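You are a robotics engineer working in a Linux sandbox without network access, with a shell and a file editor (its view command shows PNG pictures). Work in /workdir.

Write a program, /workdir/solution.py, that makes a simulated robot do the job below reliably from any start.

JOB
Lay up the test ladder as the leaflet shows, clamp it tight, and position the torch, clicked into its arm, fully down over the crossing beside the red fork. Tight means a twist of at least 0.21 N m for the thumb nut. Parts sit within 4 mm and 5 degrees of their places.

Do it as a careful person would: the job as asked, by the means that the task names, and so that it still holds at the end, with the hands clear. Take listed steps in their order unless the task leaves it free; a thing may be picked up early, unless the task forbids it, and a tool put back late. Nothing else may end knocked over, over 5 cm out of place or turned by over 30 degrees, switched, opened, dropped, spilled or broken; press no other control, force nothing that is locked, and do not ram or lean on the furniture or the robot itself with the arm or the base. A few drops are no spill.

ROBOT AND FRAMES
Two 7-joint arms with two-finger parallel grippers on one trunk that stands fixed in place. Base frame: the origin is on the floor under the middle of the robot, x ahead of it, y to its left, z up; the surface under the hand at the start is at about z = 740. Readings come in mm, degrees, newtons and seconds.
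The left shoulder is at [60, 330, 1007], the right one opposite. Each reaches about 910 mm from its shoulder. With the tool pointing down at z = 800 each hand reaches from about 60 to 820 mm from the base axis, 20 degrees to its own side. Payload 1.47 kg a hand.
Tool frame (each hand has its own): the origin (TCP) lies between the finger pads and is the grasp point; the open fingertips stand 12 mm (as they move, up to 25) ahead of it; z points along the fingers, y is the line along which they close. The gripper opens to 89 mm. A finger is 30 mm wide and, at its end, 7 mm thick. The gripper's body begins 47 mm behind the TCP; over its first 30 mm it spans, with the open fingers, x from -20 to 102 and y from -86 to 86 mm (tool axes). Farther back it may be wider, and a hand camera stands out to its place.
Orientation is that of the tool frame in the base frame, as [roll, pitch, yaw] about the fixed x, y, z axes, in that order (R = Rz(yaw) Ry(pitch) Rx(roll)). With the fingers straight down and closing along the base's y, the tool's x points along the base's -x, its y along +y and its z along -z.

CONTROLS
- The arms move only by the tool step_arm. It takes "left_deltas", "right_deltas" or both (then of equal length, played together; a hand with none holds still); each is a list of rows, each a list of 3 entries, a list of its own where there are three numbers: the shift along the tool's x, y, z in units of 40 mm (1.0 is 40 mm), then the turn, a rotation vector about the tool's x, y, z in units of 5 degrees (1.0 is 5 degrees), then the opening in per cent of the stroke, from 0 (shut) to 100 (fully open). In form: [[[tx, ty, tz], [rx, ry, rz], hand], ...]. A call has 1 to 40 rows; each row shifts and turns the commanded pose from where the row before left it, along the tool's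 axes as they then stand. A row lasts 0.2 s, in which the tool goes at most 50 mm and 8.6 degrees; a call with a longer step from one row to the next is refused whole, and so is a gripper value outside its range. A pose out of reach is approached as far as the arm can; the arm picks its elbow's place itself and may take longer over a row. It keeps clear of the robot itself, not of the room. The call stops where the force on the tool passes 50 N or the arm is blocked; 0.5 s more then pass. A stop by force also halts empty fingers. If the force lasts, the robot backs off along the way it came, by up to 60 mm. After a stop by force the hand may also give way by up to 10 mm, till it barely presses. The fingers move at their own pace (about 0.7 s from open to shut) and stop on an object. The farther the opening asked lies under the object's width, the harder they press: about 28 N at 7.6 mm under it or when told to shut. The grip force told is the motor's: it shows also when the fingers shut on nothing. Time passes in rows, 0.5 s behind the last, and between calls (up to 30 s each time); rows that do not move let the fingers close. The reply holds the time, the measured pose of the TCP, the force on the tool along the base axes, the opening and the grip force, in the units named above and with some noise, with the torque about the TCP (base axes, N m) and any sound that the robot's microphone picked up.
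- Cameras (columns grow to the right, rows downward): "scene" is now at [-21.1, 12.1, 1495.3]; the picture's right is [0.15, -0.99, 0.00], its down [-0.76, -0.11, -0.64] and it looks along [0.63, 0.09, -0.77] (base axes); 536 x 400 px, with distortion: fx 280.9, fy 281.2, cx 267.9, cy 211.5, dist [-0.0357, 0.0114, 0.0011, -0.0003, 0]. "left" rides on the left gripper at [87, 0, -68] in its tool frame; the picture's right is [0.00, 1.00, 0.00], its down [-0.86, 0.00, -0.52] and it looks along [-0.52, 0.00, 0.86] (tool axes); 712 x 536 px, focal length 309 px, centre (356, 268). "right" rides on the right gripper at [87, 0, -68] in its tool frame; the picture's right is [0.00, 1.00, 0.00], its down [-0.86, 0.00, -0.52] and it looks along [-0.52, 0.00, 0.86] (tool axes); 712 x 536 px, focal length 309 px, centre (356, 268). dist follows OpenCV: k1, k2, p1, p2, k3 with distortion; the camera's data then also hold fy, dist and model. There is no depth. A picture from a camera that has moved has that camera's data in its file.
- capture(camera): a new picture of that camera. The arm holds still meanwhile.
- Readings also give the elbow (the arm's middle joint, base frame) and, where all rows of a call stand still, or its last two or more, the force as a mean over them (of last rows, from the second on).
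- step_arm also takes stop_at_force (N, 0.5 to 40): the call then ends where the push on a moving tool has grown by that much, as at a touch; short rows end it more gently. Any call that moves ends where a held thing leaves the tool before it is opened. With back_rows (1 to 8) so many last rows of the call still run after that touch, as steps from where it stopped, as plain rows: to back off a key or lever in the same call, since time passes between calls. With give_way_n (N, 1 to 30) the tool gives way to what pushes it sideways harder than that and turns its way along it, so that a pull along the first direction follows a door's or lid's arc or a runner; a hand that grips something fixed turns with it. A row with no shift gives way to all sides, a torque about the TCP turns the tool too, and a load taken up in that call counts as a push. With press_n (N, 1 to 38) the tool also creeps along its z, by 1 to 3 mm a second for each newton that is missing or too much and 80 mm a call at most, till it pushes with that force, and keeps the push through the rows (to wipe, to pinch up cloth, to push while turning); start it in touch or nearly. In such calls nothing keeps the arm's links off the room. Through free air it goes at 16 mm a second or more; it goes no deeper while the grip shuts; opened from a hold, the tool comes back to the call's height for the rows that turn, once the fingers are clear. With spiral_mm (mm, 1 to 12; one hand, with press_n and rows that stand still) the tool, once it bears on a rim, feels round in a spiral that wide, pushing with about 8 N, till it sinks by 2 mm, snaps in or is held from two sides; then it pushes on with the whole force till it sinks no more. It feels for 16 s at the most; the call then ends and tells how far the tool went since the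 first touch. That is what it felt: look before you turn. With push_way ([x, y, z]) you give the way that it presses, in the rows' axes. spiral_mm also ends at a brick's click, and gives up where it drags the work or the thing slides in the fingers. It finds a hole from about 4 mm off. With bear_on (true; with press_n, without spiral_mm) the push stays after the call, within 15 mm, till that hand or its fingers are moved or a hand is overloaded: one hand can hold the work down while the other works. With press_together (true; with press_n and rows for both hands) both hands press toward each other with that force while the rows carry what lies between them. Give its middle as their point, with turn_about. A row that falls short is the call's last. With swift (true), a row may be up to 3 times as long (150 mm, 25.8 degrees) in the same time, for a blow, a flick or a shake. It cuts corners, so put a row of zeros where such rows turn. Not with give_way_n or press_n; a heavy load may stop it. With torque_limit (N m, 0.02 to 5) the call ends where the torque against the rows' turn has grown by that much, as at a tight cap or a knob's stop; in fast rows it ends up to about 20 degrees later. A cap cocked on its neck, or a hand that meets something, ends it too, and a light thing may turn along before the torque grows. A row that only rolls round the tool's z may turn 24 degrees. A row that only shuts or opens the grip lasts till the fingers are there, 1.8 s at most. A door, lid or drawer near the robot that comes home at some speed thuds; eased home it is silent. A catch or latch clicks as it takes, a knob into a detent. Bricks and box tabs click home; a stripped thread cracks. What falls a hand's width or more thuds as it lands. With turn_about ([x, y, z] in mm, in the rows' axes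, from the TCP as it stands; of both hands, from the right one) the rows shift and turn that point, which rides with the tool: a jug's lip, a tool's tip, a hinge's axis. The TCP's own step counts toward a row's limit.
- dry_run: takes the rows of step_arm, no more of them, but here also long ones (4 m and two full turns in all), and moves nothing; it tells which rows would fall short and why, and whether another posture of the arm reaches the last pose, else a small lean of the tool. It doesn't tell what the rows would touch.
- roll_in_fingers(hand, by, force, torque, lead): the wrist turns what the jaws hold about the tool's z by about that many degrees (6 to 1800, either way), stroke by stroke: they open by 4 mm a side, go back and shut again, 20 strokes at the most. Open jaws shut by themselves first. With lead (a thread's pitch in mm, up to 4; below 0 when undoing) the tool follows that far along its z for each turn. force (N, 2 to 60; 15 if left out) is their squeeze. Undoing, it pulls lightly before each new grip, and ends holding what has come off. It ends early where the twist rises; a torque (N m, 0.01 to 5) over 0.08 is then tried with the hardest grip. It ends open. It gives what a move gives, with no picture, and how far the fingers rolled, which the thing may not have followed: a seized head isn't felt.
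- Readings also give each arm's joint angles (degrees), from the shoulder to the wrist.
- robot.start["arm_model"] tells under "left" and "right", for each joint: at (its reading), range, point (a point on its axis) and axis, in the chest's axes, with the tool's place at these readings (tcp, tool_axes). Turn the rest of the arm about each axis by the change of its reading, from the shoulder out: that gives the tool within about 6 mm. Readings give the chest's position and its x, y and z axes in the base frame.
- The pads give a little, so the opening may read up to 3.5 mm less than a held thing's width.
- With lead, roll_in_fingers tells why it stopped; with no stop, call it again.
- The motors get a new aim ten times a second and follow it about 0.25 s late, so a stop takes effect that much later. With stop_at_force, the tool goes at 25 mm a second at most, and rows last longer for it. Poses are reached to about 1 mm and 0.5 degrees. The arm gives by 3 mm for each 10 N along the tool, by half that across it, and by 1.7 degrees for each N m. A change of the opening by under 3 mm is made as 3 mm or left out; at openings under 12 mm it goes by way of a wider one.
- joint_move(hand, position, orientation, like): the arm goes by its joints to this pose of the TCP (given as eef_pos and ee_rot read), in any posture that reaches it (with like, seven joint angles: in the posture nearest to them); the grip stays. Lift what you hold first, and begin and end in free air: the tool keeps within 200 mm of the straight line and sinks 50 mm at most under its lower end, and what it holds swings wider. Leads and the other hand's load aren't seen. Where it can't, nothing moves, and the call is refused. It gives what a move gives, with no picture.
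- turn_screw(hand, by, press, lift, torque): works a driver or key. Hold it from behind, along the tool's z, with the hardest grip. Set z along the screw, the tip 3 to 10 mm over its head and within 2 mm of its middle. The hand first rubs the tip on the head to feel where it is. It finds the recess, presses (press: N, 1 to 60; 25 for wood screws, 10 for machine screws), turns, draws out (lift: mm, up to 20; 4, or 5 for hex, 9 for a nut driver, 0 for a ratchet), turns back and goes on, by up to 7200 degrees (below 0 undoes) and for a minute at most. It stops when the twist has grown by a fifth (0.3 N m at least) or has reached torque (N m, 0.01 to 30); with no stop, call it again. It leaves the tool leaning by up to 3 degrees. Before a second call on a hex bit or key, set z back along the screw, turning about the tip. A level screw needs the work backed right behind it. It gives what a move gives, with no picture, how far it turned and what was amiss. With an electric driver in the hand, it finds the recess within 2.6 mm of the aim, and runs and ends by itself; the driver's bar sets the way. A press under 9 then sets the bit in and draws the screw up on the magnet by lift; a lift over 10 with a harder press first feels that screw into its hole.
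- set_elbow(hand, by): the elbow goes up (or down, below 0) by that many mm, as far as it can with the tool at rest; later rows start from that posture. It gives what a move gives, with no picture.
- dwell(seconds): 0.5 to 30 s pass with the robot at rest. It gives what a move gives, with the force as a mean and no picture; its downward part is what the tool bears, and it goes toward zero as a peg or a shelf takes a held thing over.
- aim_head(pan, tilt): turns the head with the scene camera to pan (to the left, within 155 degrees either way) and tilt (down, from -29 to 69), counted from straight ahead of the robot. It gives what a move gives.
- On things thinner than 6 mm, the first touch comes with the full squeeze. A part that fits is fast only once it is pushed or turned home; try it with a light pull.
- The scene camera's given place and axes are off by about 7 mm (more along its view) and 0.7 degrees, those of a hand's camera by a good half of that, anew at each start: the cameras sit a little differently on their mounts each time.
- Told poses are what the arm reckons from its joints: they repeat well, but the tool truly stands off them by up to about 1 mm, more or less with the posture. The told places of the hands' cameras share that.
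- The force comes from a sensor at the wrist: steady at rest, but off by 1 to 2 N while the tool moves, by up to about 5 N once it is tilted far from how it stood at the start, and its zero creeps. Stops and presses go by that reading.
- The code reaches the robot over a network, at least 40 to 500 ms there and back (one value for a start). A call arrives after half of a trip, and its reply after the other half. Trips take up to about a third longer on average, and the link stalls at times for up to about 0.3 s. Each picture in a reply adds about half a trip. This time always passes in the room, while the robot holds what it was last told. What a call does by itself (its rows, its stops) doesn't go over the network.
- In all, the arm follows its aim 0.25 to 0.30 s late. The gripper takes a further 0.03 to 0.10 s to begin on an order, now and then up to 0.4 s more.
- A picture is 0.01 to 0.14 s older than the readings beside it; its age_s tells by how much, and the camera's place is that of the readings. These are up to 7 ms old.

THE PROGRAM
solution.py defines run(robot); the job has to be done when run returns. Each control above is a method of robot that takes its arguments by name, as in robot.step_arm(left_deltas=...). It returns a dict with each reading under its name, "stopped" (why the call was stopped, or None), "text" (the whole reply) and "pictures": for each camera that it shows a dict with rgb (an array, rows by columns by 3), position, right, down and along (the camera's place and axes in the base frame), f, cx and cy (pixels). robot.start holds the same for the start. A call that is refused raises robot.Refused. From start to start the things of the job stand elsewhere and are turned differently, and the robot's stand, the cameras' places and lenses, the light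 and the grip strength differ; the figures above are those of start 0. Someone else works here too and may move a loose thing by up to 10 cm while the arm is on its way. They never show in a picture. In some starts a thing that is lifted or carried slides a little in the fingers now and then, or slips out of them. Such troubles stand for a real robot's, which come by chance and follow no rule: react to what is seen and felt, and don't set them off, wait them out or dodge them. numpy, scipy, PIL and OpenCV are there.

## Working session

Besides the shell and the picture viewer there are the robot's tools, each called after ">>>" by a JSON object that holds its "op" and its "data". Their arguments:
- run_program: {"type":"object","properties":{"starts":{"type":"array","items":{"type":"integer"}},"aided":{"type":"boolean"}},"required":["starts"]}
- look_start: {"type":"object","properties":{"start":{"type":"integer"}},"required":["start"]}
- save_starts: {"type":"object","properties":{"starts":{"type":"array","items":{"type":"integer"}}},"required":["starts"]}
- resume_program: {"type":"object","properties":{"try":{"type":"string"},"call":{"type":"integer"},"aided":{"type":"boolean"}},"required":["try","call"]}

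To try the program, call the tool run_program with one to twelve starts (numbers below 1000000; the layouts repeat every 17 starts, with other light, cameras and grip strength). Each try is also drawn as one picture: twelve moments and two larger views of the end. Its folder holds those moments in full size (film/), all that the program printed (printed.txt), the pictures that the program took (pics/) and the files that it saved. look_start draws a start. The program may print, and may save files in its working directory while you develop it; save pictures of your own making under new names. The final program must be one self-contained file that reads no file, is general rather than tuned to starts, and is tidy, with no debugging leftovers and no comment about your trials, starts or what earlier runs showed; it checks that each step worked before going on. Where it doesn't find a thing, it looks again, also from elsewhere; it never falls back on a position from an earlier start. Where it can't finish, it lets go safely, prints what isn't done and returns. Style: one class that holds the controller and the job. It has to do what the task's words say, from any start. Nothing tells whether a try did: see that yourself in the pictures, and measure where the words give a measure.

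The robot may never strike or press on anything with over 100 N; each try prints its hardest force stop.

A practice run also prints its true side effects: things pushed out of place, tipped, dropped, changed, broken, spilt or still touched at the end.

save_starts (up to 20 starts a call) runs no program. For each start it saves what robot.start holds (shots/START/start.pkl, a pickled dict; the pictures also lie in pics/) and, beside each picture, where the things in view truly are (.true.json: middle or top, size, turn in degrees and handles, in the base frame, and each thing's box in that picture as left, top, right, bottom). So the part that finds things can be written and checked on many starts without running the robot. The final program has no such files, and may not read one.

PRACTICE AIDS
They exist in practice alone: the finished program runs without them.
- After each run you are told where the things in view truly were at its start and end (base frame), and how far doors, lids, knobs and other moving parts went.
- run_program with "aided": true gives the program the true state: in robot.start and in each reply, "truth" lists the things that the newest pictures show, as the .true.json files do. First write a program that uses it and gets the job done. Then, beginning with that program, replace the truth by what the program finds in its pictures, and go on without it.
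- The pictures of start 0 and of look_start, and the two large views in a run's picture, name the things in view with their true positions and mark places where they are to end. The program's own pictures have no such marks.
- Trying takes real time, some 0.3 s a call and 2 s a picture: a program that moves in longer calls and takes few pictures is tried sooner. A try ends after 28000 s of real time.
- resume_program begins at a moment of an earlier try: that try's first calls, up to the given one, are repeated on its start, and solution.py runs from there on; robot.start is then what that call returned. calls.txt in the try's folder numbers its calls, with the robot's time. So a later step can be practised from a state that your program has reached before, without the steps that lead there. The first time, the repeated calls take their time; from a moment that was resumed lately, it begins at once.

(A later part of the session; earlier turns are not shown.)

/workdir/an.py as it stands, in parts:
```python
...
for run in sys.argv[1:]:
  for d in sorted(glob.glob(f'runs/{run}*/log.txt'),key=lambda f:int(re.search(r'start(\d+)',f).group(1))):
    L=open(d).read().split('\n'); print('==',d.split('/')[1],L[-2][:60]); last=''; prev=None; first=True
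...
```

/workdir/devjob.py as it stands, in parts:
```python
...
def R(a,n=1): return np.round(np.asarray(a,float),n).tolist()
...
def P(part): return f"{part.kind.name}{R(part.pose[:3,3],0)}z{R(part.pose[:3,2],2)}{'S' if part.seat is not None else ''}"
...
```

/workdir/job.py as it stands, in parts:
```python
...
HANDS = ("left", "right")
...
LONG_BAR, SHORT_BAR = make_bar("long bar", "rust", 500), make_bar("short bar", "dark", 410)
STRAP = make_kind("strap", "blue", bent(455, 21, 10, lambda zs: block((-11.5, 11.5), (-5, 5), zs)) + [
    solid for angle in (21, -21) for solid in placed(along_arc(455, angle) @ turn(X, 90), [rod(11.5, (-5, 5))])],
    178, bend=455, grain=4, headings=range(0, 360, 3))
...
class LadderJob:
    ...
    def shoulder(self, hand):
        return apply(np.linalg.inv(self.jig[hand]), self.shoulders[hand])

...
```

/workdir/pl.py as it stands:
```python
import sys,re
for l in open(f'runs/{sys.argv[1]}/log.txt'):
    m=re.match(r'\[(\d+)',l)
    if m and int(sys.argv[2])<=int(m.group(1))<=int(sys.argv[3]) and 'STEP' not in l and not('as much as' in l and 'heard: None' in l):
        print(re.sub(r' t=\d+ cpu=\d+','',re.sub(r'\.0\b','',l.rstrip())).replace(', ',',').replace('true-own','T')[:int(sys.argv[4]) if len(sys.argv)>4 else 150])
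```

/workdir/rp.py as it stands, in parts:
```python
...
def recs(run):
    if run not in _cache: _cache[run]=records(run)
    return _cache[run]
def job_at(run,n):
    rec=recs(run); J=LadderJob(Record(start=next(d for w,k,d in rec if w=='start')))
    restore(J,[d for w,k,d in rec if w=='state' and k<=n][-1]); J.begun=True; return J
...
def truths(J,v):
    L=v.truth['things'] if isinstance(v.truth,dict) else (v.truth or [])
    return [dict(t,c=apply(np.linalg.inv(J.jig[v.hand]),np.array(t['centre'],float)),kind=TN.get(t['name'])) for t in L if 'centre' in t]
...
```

```bash
cd /workdir; python3 pl.py 028_start3 150 420 170 | head -90
```

```text
[150] in hand T [0.9,-0.2,-6.8] tilt 1 yaw -63 gap 13.6 x [0.94,-0.34,0]
[152] felt short 7 at [102,18,792] F [-0.1,0.1,0.6]
[158] confirm pin[101,18,763]z[0,-0,1] sc 0.85 moved 6.1 [155,158] T [1.2,-0.2,-0.3] tilt 0 yaw -63
[158] PLAN pin[101,18,763]z[0,-0,1]->[-0,115,767] l C2 [t0 g26 c0] [t0 g24 c1 d0]
[164] confirm pin[100,18,763]z[0,-0,1] sc 0.86 moved 0.4 [161,164] T [1.6,-0.3,-0.3] tilt 0 yaw -63
[169] took pin[100,18,763]z[0,-0,1]->[-0,115,767] l C2 [t0 g26 c0] [t0 g24 c2 d0] gap 13.6
[172] in hand T [1.1,-0.1,0.2] tilt 0 yaw 31 gap 13.6 x [0.95,0.32,-0]
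[179] confirm pin[-0,115,767]z[0,-0,1]S sc 0.93 moved 0.6 [176,179] T [0.4,0.5,0.4] tilt 0 yaw 31
[179] PLAN pin[175,95,763]z[-0,-0,1]->[-58,101,767] l C8 [t12 g26 c3] [t12 g24 c4 d0]
[185] confirm pin[175,95,763]z[-0,-0,1] sc 0.89 moved 0.3 [182,185] T [0.2,-0.1,-0.5] tilt 0 yaw -57
[190] took pin[175,95,763]z[-0,-0,1]->[-58,101,767] l C8 [t12 g26 c2] [t12 g24 c4 d0] gap 13.6
[193] in hand T [0.1,0.7,-3.2] tilt 0 yaw 48 gap 13.6 x [0.97,0.06,-0.22]
[195] felt short 4.4 at [-55,102,795] F [0,0.6,-0.4]
[196]    step_arm stopped: stopped in row 4 (left hand): it sank and bears again,or is held from two sides; the commanded pose is now the measured one heard: None
[196] EASED 3.469511849173273
[202] confirm pin[-59,100,768]z[-0,-0,1]S sc 0.90 moved 1.5 [199,202] T [0.1,0.8,-0.9] tilt 0 yaw 49
[202] PLAN pin[156,-224,763]z[0,0,1]->[-58,-101,767] l C22 [t0 g26 c11] [t0 g24 c4 d0]
[208] confirm pin[156,-224,763]z[0,0,1] sc 0.97 moved 0.3 [205,208] T [0.4,-0.4,-0.6] tilt 0 yaw -100
[208] PLAN pin[110,-120,758]z[0.73,-0,0.68]->[-0,-115,767] l C78 [t17 g26 c18] [t62 g24 c56 d7]
[214] confirm pin[110,-120,757]z[0.72,-0.01,0.69] sc 0.83 moved 0.8 [211,214] T [1.1,0.1,0.1] tilt 49 yaw -123
[219] took pin[110,-120,757]z[0.72,-0.01,0.69]->[-0,-115,767] l C80 [t18 g26 c19] [t62 g24 c56 d7] gap 14
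[222] in hand T [-0.3,-1,0.2] tilt 1 yaw 162 gap 14 x [0.13,-0.45,0.88]
[229] confirm pin[0,-115,767]z[-0,0,1]S sc 0.91 moved 0.4 [226,229] T [-0.2,0.2,0.1] tilt 0 yaw 154
[229] lose pin[156,-224,763]z[0,0,1]
[235] detect 2 views: pin[155,-224,763]z[0,-0,1]0.91 missing {}
[235] PLAN pin[155,-224,763]z[0,-0,1]->[-58,-101,767] l C14 [t0 g26 c7] [t0 g24 c0 d0]
[241] confirm pin[156,-224,763]z[0,0,1] sc 0.95 moved 0.3 [238,241] T [0.4,-0.3,-0.6] tilt 0 yaw -100
[241] route left [156,-224,793] [-58,-101,809] 1.9s 4
[246] took pin[156,-224,763]z[0,0,1]->[-58,-101,767] l C11 [t0 g26 c10] [t0 g24 c2 d0] gap 14
[246] route left [156,-224,793] [-58,-101,810] 2.2s 4
[249] in hand T [0.8,-0.2,-0.3] tilt 1 yaw -162 gap 13.6 x [1,0.02,0]
[256] confirm pin[-58,-101,767]z[0,-0,1]S sc 0.93 moved 0.4 [253,256] T [0.1,0.1,-0.3] tilt 0 yaw -162
[256] PLAN long bar[-4,400,759]z[1,-0,0]->[29,0,767] l C48 [t21 g28 c10] [t21 g24 c14 d3]
[264] confirm long bar[-4,400,759]z[1,0,-0] sc 0.90 moved 0.5 [259,264] T [0.4,-0,0.1] tilt 0 yaw 0
[269] took long bar[-4,400,759]z[1,0,-0]->[29,0,767] l C44 [t21 g28 c6] [t21 g24 c14 d3] gap 14.4
[271]    step_arm stopped: stopped in row 10 (left hand): the held thing left the tool; the commanded pose is now the measured one heard: None
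[271] SETBACK the left hand was stopped: stopped in row 10 (left hand): the held thing left the tool; the commanded pose is now the measured one < move travel travel deli
[279] detect 2 views: long bar[26,304,755]z[0.99,-0.16,0.05]0.69 missing {}
[279] lose long bar[26,304,755]z[0.99,-0.16,0.05]
[285] detect 2 views: long bar[28,303,759]z[0.99,-0.16,-0]0.92 missing {}
[285] NUDGE? long bar[28,303,759]z[0.99,-0.16,-0]
[287] lose long bar[28,303,759]z[0.99,-0.16,-0]
[289] felt short 15.5 at [2,310,794] F [0.2,0.1,0.7]
[292] nudged True
[298] detect 2 views: long bar[29,303,759]z[0.99,-0.17,-0]0.96 missing {}
[298] lose long bar[29,303,759]z[0.99,-0.17,-0]
[304] detect 2 views: long bar[37,302,759]z[0.98,-0.18,-0]0.96 missing {}
[304] NUDGE? long bar[37,302,759]z[0.98,-0.18,-0]
[306] lose long bar[37,302,759]z[0.98,-0.18,-0]
[308] felt short 15.6 at [10,309,794] F [0.7,0.1,0.8]
[311] nudged True
[317] detect 2 views: long bar[27,304,759]z[0.99,-0.16,0]0.93 missing {}
[317] lose long bar[27,304,759]z[0.99,-0.16,0]
[323] detect 2 views: long bar[28,304,759]z[0.99,-0.16,0]0.97 missing {}
[323] NUDGE? long bar[28,304,759]z[0.99,-0.16,0]
[325] lose long bar[28,304,759]z[0.99,-0.16,0]
[327] felt short 15.8 at [1,311,794] F [1.1,-0.1,0.6]
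[330] nudged True
[336] detect 2 views: long bar[58,298,759]z[0.97,-0.23,0]0.95 missing {}
[336] lose long bar[58,298,759]z[0.97,-0.23,0]
[342] detect 2 views: long bar[28,304,757]z[0.99,-0.17,0.03]0.72 missing {}
[342] NUDGE? long bar[28,304,757]z[0.99,-0.17,0.03]
[344] lose long bar[28,304,757]z[0.99,-0.17,0.03]
[346] felt short 17.2 at [2,311,794] F [0.8,0.1,0.5]
[349] nudged True
[355] detect 2 views: long bar[29,305,759]z[0.99,-0.17,0]0.94 missing {}
[355] PLAN long bar[29,305,759]z[0.99,-0.17,0] ASIDE->[164,-440,747] l C114 [t26 g20 c28] [t26 g24 c9 d0]
[362] confirm long bar[28,305,759]z[0.99,-0.17,0] sc 0.86 moved 0.6 [359,362] T [1.4,0.2,-0] tilt 0 yaw -10
[362] route left [-18,315,793] [139,-480,781] 7.0s 4
[367] took long bar[28,305,759]z[0.99,-0.17,0] ASIDE->[164,-440,747] l C64 [t26 g20 c27] [t26 g24 c10 d0] gap 14.4
[367] route left [-18,315,793] [139,-480,781] 7.0s 5
[369]    step_arm stopped: stopped in row 6 (left hand): the held thing left the tool; the commanded pose is now the measured one heard: None
[369] SETBACK the left hand was stopped: stopped in row 6 (left hand): the held thing left the tool; the commanded pose is now the measured one < move travel travel deliv
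[377] detect 2 views: long bar[26,231,769]z[0.95,0.31,0.01]0.87 missing {}
[377] PLAN long bar[26,231,769]z[0.95,0.31,0.01]->[29,0,767] l C26 [t1 g28 c0] [t0 g19 c26 d0]
[383] confirm long bar[21,229,768]z[0.95,0.32,0.01] sc 0.84 moved 5.1 [380,383] T [1,0.6,0.4] tilt 2 yaw 19
[388] took long bar[21,229,768]z[0.95,0.32,0.01]->[29,0,767] l C26 [t2 g28 c0] [t0 g19 c25 d0] gap 14.4
[391] in hand T [-0.3,-0.8,0.6] tilt 1 yaw -90 gap 14.4 x [0,-1,0]
[398] confirm long bar[29,0,767]z[-0,-1,0]S sc 0.92 moved 0.9 [395,398] T [0.4,-0.6,-0.5] tilt 0 yaw -90
[398] PLAN short bar[-63,455,747]z[-0.98,-0.17,0]->[-61,0,767] l C72 [t29 g20 c19] [t29 g19 c24 d0]
[405] confirm short bar[-64,455,747]z[-0.99,-0.17,-0] sc 0.94 moved 1.1 [401,405] T [1.1,-0,0.3] tilt 0 yaw -170
[410] took short bar[-64,455,747]z[-0.99,-0.17,-0]->[-61,0,767] l C70 [t29 g20 c18] [t29 g19 c23 d0] gap 14.8
[412]    step_arm stopped: stopped in row 5 (left hand): the held thing left the tool; the commanded pose is now the measured one heard: None
[412] SETBACK the left hand was stopped: stopped in row 5 (left hand): the held thing left the tool; the commanded pose is now the measured one < move travel travel deliv
[420] detect 2 views: missing {'short bar': 1}
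```

```bash
cd /workdir; cat t9.py; cat t16.py; cat > t18.py <<'E'
from rp import *
import glob,re
for d in sorted(glob.glob('runs/02[3-8]_start*/meta.pkl'),key=lambda f:int(re.search(r'start(\d+)',f).group(1))):
    run=d.split('/')[1]
    try:
        st=[k for w,k,e in recs(run) if w=='state']
        J=job_at(run,st[1])
    except Exception as e: print(run,e); continue
    print(run,J.hands,[R(J.shoulder(h)[:2],0) for h in HANDS],[P(p).replace(' ','') for p in J.parts if p.kind in (LONG_BAR,SHORT_BAR,STRAP)])
    _cache={}
E
python3 t18.py | sed 's/\.0\b//g'
```

```text
from data import *
import job, devjob
from devjob import P,R
KN={k.name:k for k,_ in STOCK}
BEST=[0]; DE=job.differential_evolution
def de(*a,**k):
    r=DE(*a,**k); BEST.append(r); del BEST[:-3]; return r
job.differential_evolution=de
class Off(LadderJob):
    def carry_out(J,plan):
        if plan.own: J.out.append('OWN '+str(R(plan.pick.tool[:3,2],2)))
        if plan.cost>70 or plan.own or (not plan.final and plan.part.kind is not NUT) or time.time()-J.t>6: J.out.append(devjob.show(plan)+f' {time.time()-J.t:.0f}s')
        plan.part.pose=plan.goal; plan.part.seat=seat_near(plan.part.kind,plan.goal,TOLERANCE)[0] if plan.final else None
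        J.parked={other_hand(plan.hand)}
    def lose(J,part): J.out.append('lose '+P(part)+f' {time.time()-J.t:.0f}s')
    def set_stand(J,s,w=0): J.note_stand(s,0); J.out+=[f'STAND {s} {time.time()-J.t:.0f}s']*(w>0)
    def nudge(J,part):
        plan=not J.can_take(part,8) and J.plan_nudge(part)
        if plan:
            J.out.append(f'NUDGE {P(part)} {R(plan.way)} {plan.hand} z{R(plan.tool[:3,2],2)} {time.time()-J.t:.0f}s'); part.pose=shift(*plan.way)@part.pose
        return bool(plan)
    def improvise(J,*a):
        t=time.time(); r=LadderJob.improvise(J,*a); J.out.append(f'  improvise {J.setting} {bool(r)} {[R(b.fun) for b in BEST]} {R(min(BEST,key=lambda b:b.fun).x)} {time.time()-t:.0f}s'); return r
    def search_bench(J,kind): raise RuntimeError('missing '+kind.name)
def setup(s):
    d=pickle.load(open(f'ds/{s}.pkl','rb')); p=pickle.load(open(f'ds/p{s}.pkl','rb'))
    J=Off(Record(start=d['start'])); J.jig,J.mounts,J.hands=d['jig'],d['mounts'],d['hands']; J.out=[]
    J.leaflet=p['leaflet']; J.parts=[Record(kind=KN[n],pose=P,score=sc,seat=None) for n,P,sc in p['parts']]
    if not J.torch(): J.parts.append(Record(kind=TORCH,pose=IN_HOLDER,seat=None))
    if J.torch().pose[2,2]>.9: J.torch().pose=IN_HOLDER
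    return J
def finish(J):
    n=0
    try:
        while True:
            J.t=time.time(); n+=1; kind=next((k for k,_ in LAYERS if J.free_seats(k)),None)
            if kind and J.ring_offset(HOME_SETTING)>20: J.note_stand(HOME_SETTING,0)
            if kind: J.advance(kind)
            elif not in_ring(J.torch()): J.mount_torch()
            else: break
            if n>28: raise RuntimeError('loop')
    except RuntimeError as e: J.out.append('FAIL '+str(e)+f' {time.time()-J.t:.0f}s')
    return n
if __name__=='__main__':
  for s in map(int,sys.argv[1:]):
    J=setup(s); t0=time.time(); n=finish(J)
    print(s,n,'moves',round(time.time()-t0),'s'); print(*['   '+o for o in J.out],sep='\n',flush=True)
from rp import *
import re,sys
rows=[]
for f in sorted(glob.glob('runs/02[3-9]*/log.txt')+glob.glob('runs/03*/log.txt')):
    run=f.split('/')[1]
    if run<sys.argv[1]: continue
    L=open(f).read().split('\n'); T={int(l.split()[0]):l for l in open(f'runs/{run}/trace.txt')}
    try: st=[d for w,k,d in records(run) if w=='state'][-1]
    except Exception as e: continue
    for i,l in enumerate(L):
        m=re.match(r'\[(\d+).*took (.*?)\[(.*?)\]z\[(.*?)\].*? ([lr]) C',l)
        if not m or m.group(2) not in sys.argv[2].split(','): continue
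        n=int(m.group(1)); p=np.array(eval(m.group(3))); a=np.array(eval(m.group(4))); h={'l':'left','r':'right'}[m.group(5)]
        g=lambda n:[eval(x) for x in re.findall(r'\[[^\[\]\(\)]*\]',T[n][T[n].index('}'):])[:3]]
        k=n-1
        while 'stop_at' in T[k]: k-=1
        pos,rot,_=g(k); F=g(n)[2]; tool=shift(*pos); tool[:3,:3]=Rotation.from_euler('xyz',rot,degrees=True).as_matrix(); tool=np.linalg.inv(st['jig'][h])@tool
        q=apply(np.linalg.inv(tool),p); d=a@tool[:3,:3]; d*=np.sign(d[0])
        dep=[fingertip(14)-(q[2]+d[2]/d[0]*(x-q[0])) for x in (-15,15)]
        nxt=' '.join(L[i+1:i+5]); out='SLIP' if 'left the tool' in nxt else 'ok'
        m2=re.search(r'in hand true-own (\[.*?\]) tilt (\d+)',nxt)
        rows.append(f'{m.group(2)} {run} {n} off {q[0]:.0f} depth {dep[0]:.0f},{dep[1]:.0f} tilt {angle_between(tool[:3,2],-Z):.0f} F{F[2]} {out} {m2 and m2.group(1)+m2.group(2) or ""}')
print(*sorted(rows),sep='\n')
023_start0 ['left', 'right'] [[-534, 250], [-535, -410]] ['strap[-4,282,757]z[1,0,-0]', 'longbar[5,447,747]z[-0.98,0.2,0]', 'shortbar[-4,340,759]z[1,-0,-0]']
024_start0 ['left', 'right'] [[-534, 250], [-534, -411]] ['strap[-4,282,757]z[1,0,-0]', 'longbar[5,447,747]z[-0.98,0.2,0]', 'shortbar[-4,340,759]z[1,0,-0]']
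028_start1 ['right', 'left'] [[-333, 550], [-333, -111]] ['strap[-4,282,757]z[1,-0,-0]', 'longbar[-4,399,759]z[1,-0,0]', 'shortbar[-4,339,759]z[1,0,0]']
023_start2 ['left', 'right'] [[-483, 200], [-484, -460]] ['strap[-4,282,757]z[1,0,0]', 'longbar[-26,465,749]z[0.99,-0.17,0.04]', 'shortbar[-4,340,759]z[1,0,0]']
024_start2 ['left', 'right'] [[-483, 199], [-482, -462]] ['strap[-5,283,757]z[1,0,0]', 'longbar[-27,465,749]z[0.99,-0.16,0.04]', 'shortbar[-5,340,759]z[1,0,0]']
028_start3 ['left'] [[-433, -250], [-426, -914]] ['strap[-4,282,757]z[1,0,-0]', 'longbar[-4,400,759]z[1,-0,0]', 'shortbar[-63,455,747]z[-0.98,-0.17,0]']
024_start4 ['left', 'right'] [[-434, 200], [-433, -460]] ['strap[-4,282,757]z[1,-0,-0]', 'longbar[-3,400,759]z[1,-0,0]', 'shortbar[-4,339,759]z[1,-0,-0]']
024_start5 ['left', 'right'] [[-385, 200], [-384, -460]] ['strap[-4,282,757]z[1,-0,-0]', 'longbar[15,434,759]z[-0.96,-0.27,0.03]', 'shortbar[-5,339,759]z[1,0,-0]']
025_start5 ['left', 'right'] [[-385, 200], [-384, -460]] ['longbar[29,-0,767]z[0,-1,0]S', 'shortbar[-61,0,767]z[0,-1,0]S', 'strap[-16,0,787]z[0,-1,0]S']
026_start5 ['left', 'right'] [[-385, 200], [-384, -460]] ['longbar[29,-0,767]z[0,-1,0]S', 'shortbar[-61,0,767]z[0,-1,0]S', 'strap[-16,0,787]z[0,-1,0]S']
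027_start5 ['left', 'right'] [[-385, 200], [-384, -460]] ['longbar[29,-0,767]z[0,-1,0]S', 'shortbar[-61,0,767]z[0,-1,0]S', 'strap[-16,0,787]z[0,-1,0]S']
028_start6 ['left', 'right'] [[-484, 151], [-485, -509]] ['strap[-4,281,757]z[1,-0,-0]', 'longbar[-4,400,759]z[1,0,-0]', 'shortbar[-11,339,759]z[1,0.02,0]']
024_start7 ['left', 'right'] [[-383, 201], [-383, -461]] ['strap[-4,282,757]z[1,-0,-0]', 'longbar[-13,387,759]z[-1,-0.09,0]', 'shortbar[-4,339,759]z[1,-0,-0]']
028_start8 ['left', 'right'] [[-434, 300], [-434, -360]] ['strap[-4,282,757]z[1,-0,-0]', 'longbar[30,422,759]z[-1,-0.04,-0]', 'shortbar[-4,340,759]z[1,-0,0]']
023_start9 ['left'] [[-384, -200], [-386, -862]] ['strap[-4,282,757]z[1,-0,-0]', 'longbar[-4,479,747]z[-0.91,0.42,0]', 'shortbar[-38,355,762]z[1,-0.04,-0.03]']
024_start9 ['left'] [[-384, -200], [-386, -862]] ['strap[-4,282,757]z[1,-0,-0]', 'longbar[-4,479,747]z[-0.91,0.42,0]', 'shortbar[-38,355,763]z[1,-0.04,-0.03]']
024_start10 ['left', 'right'] [[-434, 201], [-433, -459]] ['strap[-4,282,757]z[1,-0,-0]', 'longbar[-4,400,759]z[1,-0,0]', 'shortbar[-3,340,759]z[1,-0,-0]']
023_start10 ['left', 'right'] [[-434, 201], [-433, -460]] ['strap[-5,282,757]z[1,-0,-0]', 'longbar[-4,399,759]z[1,0,0]', 'shortbar[-4,339,759]z[1,-0,-0]']
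028_start11 ['left', 'right'] [[-535, 199], [-535, -458]] ['strap[-5,284,757]z[1,-0.01,-0]', 'longbar[57,452,747]z[-1,-0.1,0]', 'shortbar[-5,340,759]z[1,0,-0]']
024_start12 ['left', 'right'] [[-484, 300], [-484, -359]] ['strap[-5,282,757]z[1,0,-0]', 'longbar[77,430,760]z[-1,0.08,-0]', 'shortbar[-4,340,761]z[1,-0,0]']
028_start13 ['left', 'right'] [[-384, 201], [-383, -460]] ['strap[-3,282,757]z[1,-0,-0]', 'longbar[-3,400,759]z[1,-0,0]', 'shortbar[-6,474,747]z[-0.96,0.27,0]']
028_start14 ['left', 'right'] [[-483, 100], [-485, -558]] ['strap[-4,283,757]z[1,0.01,0]', 'longbar[72,375,762]z[-1,0.03,0.01]', 'shortbar[-54,313,759]z[-1,-0.01,-0]']
028_start15 ['left', 'right'] [[-534, 251], [-533, -411]] ['strap[-3,306,757]z[1,0,-0]', 'longbar[-4,401,759]z[1,-0,-0]', 'shortbar[-52,455,747]z[-0.99,-0.15,0]']
028_start16 ['left', 'right'] [[-384, 0], [-386, -659]] ['strap[-4,282,757]z[1,-0,-0]', 'longbar[12,445,749]z[-0.94,-0.34,0.04]', 'shortbar[-4,340,759]z[1,-0,-0]']
```

```bash
cd /workdir; python3 t16.py 023 "long bar,short bar,strap" | cut -c1-120
```

```text
long bar 023_start0 223 off 0 depth 6,6 tilt 0 F-4.4 ok [0.2, -0.5, -0.9]0
long bar 023_start10 236 off 0 depth 5,5 tilt 0 F-3.4 ok [0.1, -20.4, -1.4]1
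long bar 023_start10 284 off -24 depth 6,6 tilt 0 F-4.5 ok [0.1, 1.5, -1.2]0
long bar 023_start2 267 off -19 depth -3,3 tilt 10 F-3.7 ok [-0.6, -1.4, -3.7]14
long bar 023_start2 313 off 29 depth -3,3 tilt 11 F-3.4 ok [-0.8, -13.4, -6.2]17
long bar 023_start2 359 off -1 depth 4,4 tilt 6 F-3.9 ok [-2.0, -19.4, -1.8]7
long bar 023_start2 405 off -23 depth 4,5 tilt 14 F-4.1 ok [-1.5, -16.7, -0.3]0
long bar 023_start2 450 off 24 depth 3,3 tilt 14 F-3.9 ok [-1.1, -17.6, 0.0]1
long bar 023_start2 495 off 1 depth -2,5 tilt 14 F-1.2 ok [1.0, -15.1, -8.4]24
long bar 023_start2 541 off -31 depth 5,-8 tilt 27 F-4.4 SLIP 
long bar 024_start0 269 off -48 depth 6,6 tilt 0 F-3.9 SLIP 
long bar 024_start0 296 off 24 depth 3,3 tilt 35 F-4.5 ok [1.1, 0.8, -2.7]5
long bar 024_start0 318 off 1 depth 6,6 tilt 1 F-4.6 ok [-0.2, 2.0, -0.4]0
long bar 024_start10 247 off 0 depth 6,6 tilt 0 F-3.8 ok [-0.4, 0.2, -0.5]0
long bar 024_start12 230 off -0 depth 5,5 tilt 22 F-4.8 ok [0.0, 6.3, 1.2]1
long bar 024_start2 207 off 0 depth 3,3 tilt 13 F-3.3 ok [-0.8, -0.9, 2.0]1
long bar 024_start4 233 off 0 depth 6,6 tilt 0 F-4.6 ok [0.3, -1.0, -0.9]0
long bar 024_start5 211 off -0 depth 6,6 tilt 11 F-3.8 ok [0.1, -1.7, 0.0]1
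long bar 028_start1 197 off 0 depth 6,6 tilt 0 F-4.6 ok [-0.6, -1.4, -0.9]0
long bar 028_start11 255 off 1 depth 5,5 tilt 0 F-4.1 ok [-0.3, 6.7, 0.6]0
long bar 028_start13 199 off 0 depth 6,6 tilt 0 F-4.1 ok [-0.4, -0.9, 0.1]0
long bar 028_start14 224 off -1 depth 7,0 tilt 27 F-4.2 ok [0.4, -0.1, -0.5]1
long bar 028_start15 268 off 0 depth 6,6 tilt 0 F-4.1 ok [-0.6, 0.9, -0.3]0
long bar 028_start16 207 off -23 depth 3,3 tilt 11 F-3.4 SLIP 
long bar 028_start16 235 off 0 depth 5,5 tilt 3 F-3.9 ok [-0.5, 0.1, 1.1]179
long bar 028_start3 269 off -18 depth -2,4 tilt 21 F-4.3 SLIP 
long bar 028_start3 367 off -32 depth -11,3 tilt 26 F-3.3 SLIP 
long bar 028_start3 388 off -1 depth 6,6 tilt 2 F-4.5 ok [-0.3, -0.8, 0.6]1
long bar 028_start6 261 off 0 depth 6,6 tilt 0 F-4.1 ok [0.3, -1.0, -0.4]1
long bar 028_start8 236 off 0 depth 5,5 tilt 25 F-4.5 ok [-0.0, 1.4, 0.5]0
short bar 023_start10 305 off -0 depth 6,6 tilt 0 F-3.4 ok [0.6, 0.1, -0.6]0
short bar 024_start10 268 off -2 depth 5,5 tilt 0 F-3.5 ok [-0.2, 0.0, -0.6]0
short bar 024_start12 257 off 1 depth 6,6 tilt 0 F-4.2 ok [0.1, -1.7, 0.3]0
short bar 024_start2 228 off 1 depth 5,5 tilt 0 F-3.2 ok [-0.8, -1.1, 0.3]1
short bar 024_start4 256 off 0 depth 6,6 tilt 0 F-3.3 ok [0.6, -0.3, -0.2]1
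short bar 024_start5 237 off 1 depth 6,6 tilt 0 F-3.4 ok [0.2, 0.3, 0.2]1
short bar 028_start1 219 off 2 depth 5,5 tilt 0 F-3.5 ok [-0.8, -1.4, -0.6]0
short bar 028_start11 283 off -0 depth 6,5 tilt 0 F-3.1 ok [0.3, -0.1, -0.1]0
short bar 028_start13 225 off -0 depth 5,5 tilt 0 F-3.4 ok [0.4, 0.8, -0.1]0
short bar 028_start14 248 off 48 depth 3,3 tilt 0 F-2.8 ok [-0.4, 1.2, -10.9]11
short bar 028_start15 289 off 1 depth 5,5 tilt 0 F-4.4 ok [-0.5, 0.6, 0.4]1
short bar 028_start3 410 off 9 depth 2,-12 tilt 29 F-3.2 SLIP 
short bar 028_start3 437 off 37 depth 4,-4 tilt 25 F-3.6 SLIP 
short bar 028_start6 282 off 1 depth 5,5 tilt 0 F-3.4 ok [-0.3, 0.2, -0.2]0
short bar 028_start8 260 off -1 depth 6,6 tilt 0 F-4.4 ok [-0.2, 0.4, -0.1]0
strap 024_start10 480 off 0 depth 4,5 tilt 0 F-2.0 ok [-0.8, 0.5, -0.1]0
strap 024_start12 1028 off -0 depth 4,4 tilt 0 F-1.6 ok [-0.4, 0.4, -1.8]0
strap 024_start12 466 off -1 depth 4,4 tilt 0 F-2.6 ok [-0.6, -1.9, 0.7]0
strap 024_start12 534 off 1 depth 4,4 tilt 0 F-1.9 ok [-0.1, -0.1, 0.3]0
strap 024_start12 592 off 0 depth 4,4 tilt 0 F-1.9 ok [-0.7, -0.4, 1.6]0
strap 024_start12 708 off -13 depth -8,5 tilt 44 F-1.8 ok [0.9, 0.2, 0.7]1
strap 024_start12 767 off -1 depth 4,4 tilt 0 F-0.9 ok [-0.9, -0.3, 2.1]0
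strap 024_start12 823 off -1 depth 5,5 tilt 0 F-1.0 ok [0.3, -0.3, 0.9]0
strap 024_start12 881 off 0 depth 4,4 tilt 0 F-1.0 ok [-0.5, 0.0, 1.4]0
strap 024_start12 971 off 4 depth -2,5 tilt 12 F-1.2 ok [0.4, -0.4, 0.7]0
strap 024_start4 449 off 1 depth 4,4 tilt 0 F-1.8 ok [-0.4, 0.3, -0.8]0
strap 024_start5 470 off 1 depth 4,4 tilt 0 F-2.1 ok [-0.3, 1.5, 0.2]0
strap 028_start1 1274 off -1 depth 5,5 tilt 0 F-1.0 ok [-0.4, -0.2, -0.6]0
strap 028_start1 418 off -0 depth 5,5 tilt 0 F-2.3 ok [-1.6, -1.2, -0.7]0
strap 028_start1 469 off 0 depth 2,2 tilt 0 F-2.3 ok [-0.4, -0.4, -1.4]0
strap 028_start1 839 off 1 depth 5,5 tilt 0 F-1.3 ok [-0.6, -0.4, -0.3]0
strap 028_start1 887 off -0 depth 3,3 tilt 0 F-2.4 ok [-0.8, 0.0, -1.7]0
strap 028_start11 473 off -1 depth 5,5 tilt 0 F-2.2 ok [-0.4, 0.7, 0.8]0
strap 028_start13 418 off -0 depth 5,5 tilt 0 F-1.6 ok [-0.5, 0.0, -0.0]0
strap 028_start14 443 off -0 depth 4,4 tilt 0 F-2.2 ok [-0.2, -0.4, -5.2]1
strap 028_start14 503 off -0 depth 5,5 tilt 12 F-1.8 ok [-0.4, -0.2, -0.6]1
strap 028_start15 490 off 0 depth 5,5 tilt 0 F-2.1 ok [-0.5, 0.7, -0.1]1
strap 028_start6 472 off -0 depth 5,5 tilt 0 F-2.0 ok [-0.4, -0.4, -0.0]0
strap 028_start8 479 off 0 depth 4,5 tilt 0 F-3.0 ok [-0.8, 1.1, -0.4]0
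```

```bash
cd /workdir; cat > t19.py <<'E'
from rp import *
import sys
run=sys.argv[1]; J=job_at(run,int(sys.argv[2])); last={}
for w,k,d in recs(run):
    if w=='view' and k<=int(sys.argv[3]):
        v=Record(truth=d['truth'],hand=d['hand'])
        for t in truths(J,v):
            if t['kind'] in (LONG_BAR,SHORT_BAR,STRAP):
                n=t['kind'].name
                if n not in last or np.linalg.norm(last[n]-t['c'])>4: print(k,n,R(t['c'],0),t.get('yaw'),t.get('tilt')); last[n]=t['c']
E
python3 t19.py 028_start16 200 300; python3 t19.py 028_start3 200 500; python3 t19.py 024_start0 200 500;  python3 t19.py 024_start9 200 500
```

```text
6 long bar [8.0, 458.0, 753.0] -160.0 14
6 short bar [-3.0, 328.0, 759.0] 0.0 0
6 strap [-4.0, 266.0, 757.0] 0.0 0
214 long bar [61.0, 383.0, 756.0] 143.0 177
214 short bar [6.0, 267.0, 759.0] 4.0 0
214 strap [2.0, 242.0, 757.0] 5.0 0
238 long bar [13.0, 1.0, 803.0] 90.0 179
242 long bar [14.0, -0.0, 767.0] 90.0 180
4 long bar [-4.0, 385.0, 759.0] 0.0 0
4 short bar [-65.0, 467.0, 747.0] -170.0 0
4 strap [-4.0, 267.0, 757.0] 0.0 0
276 long bar [25.0, 289.0, 759.0] -9.0 0
276 strap [-7.0, 244.0, 757.0] -4.0 0
374 long bar [27.0, 216.0, 768.0] 19.0 2
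391 long bar [14.0, -1.0, 801.0] -90.0 1
395 long bar [15.0, -0.0, 767.0] -90.0 0
417 short bar [-104.0, 468.0, 759.0] -168.0 90
444 short bar [-126.0, 472.0, 759.0] -163.0 90
5 long bar [7.0, 460.0, 746.0] 169.0 0
5 short bar [-5.0, 327.0, 758.0] 0.0 0
5 strap [-5.0, 265.0, 756.0] 0.0 0
276 long bar [32.0, 279.0, 763.0] -179.0 43
276 short bar [5.0, 253.0, 759.0] 0.0 0
276 strap [4.0, 229.0, 757.0] 0.0 0
299 long bar [5.0, 476.0, 752.0] -178.0 5
304 long bar [6.0, 479.0, 746.0] -180.0 0
321 long bar [16.0, 3.0, 799.0] -90.0 0
325 long bar [15.0, 1.0, 767.0] -90.0 0
4 long bar [2.0, 492.0, 747.0] 155.0 0
4 short bar [-37.0, 344.0, 757.0] -2.0 23
4 strap [-4.0, 266.0, 757.0] 0.0 0
```

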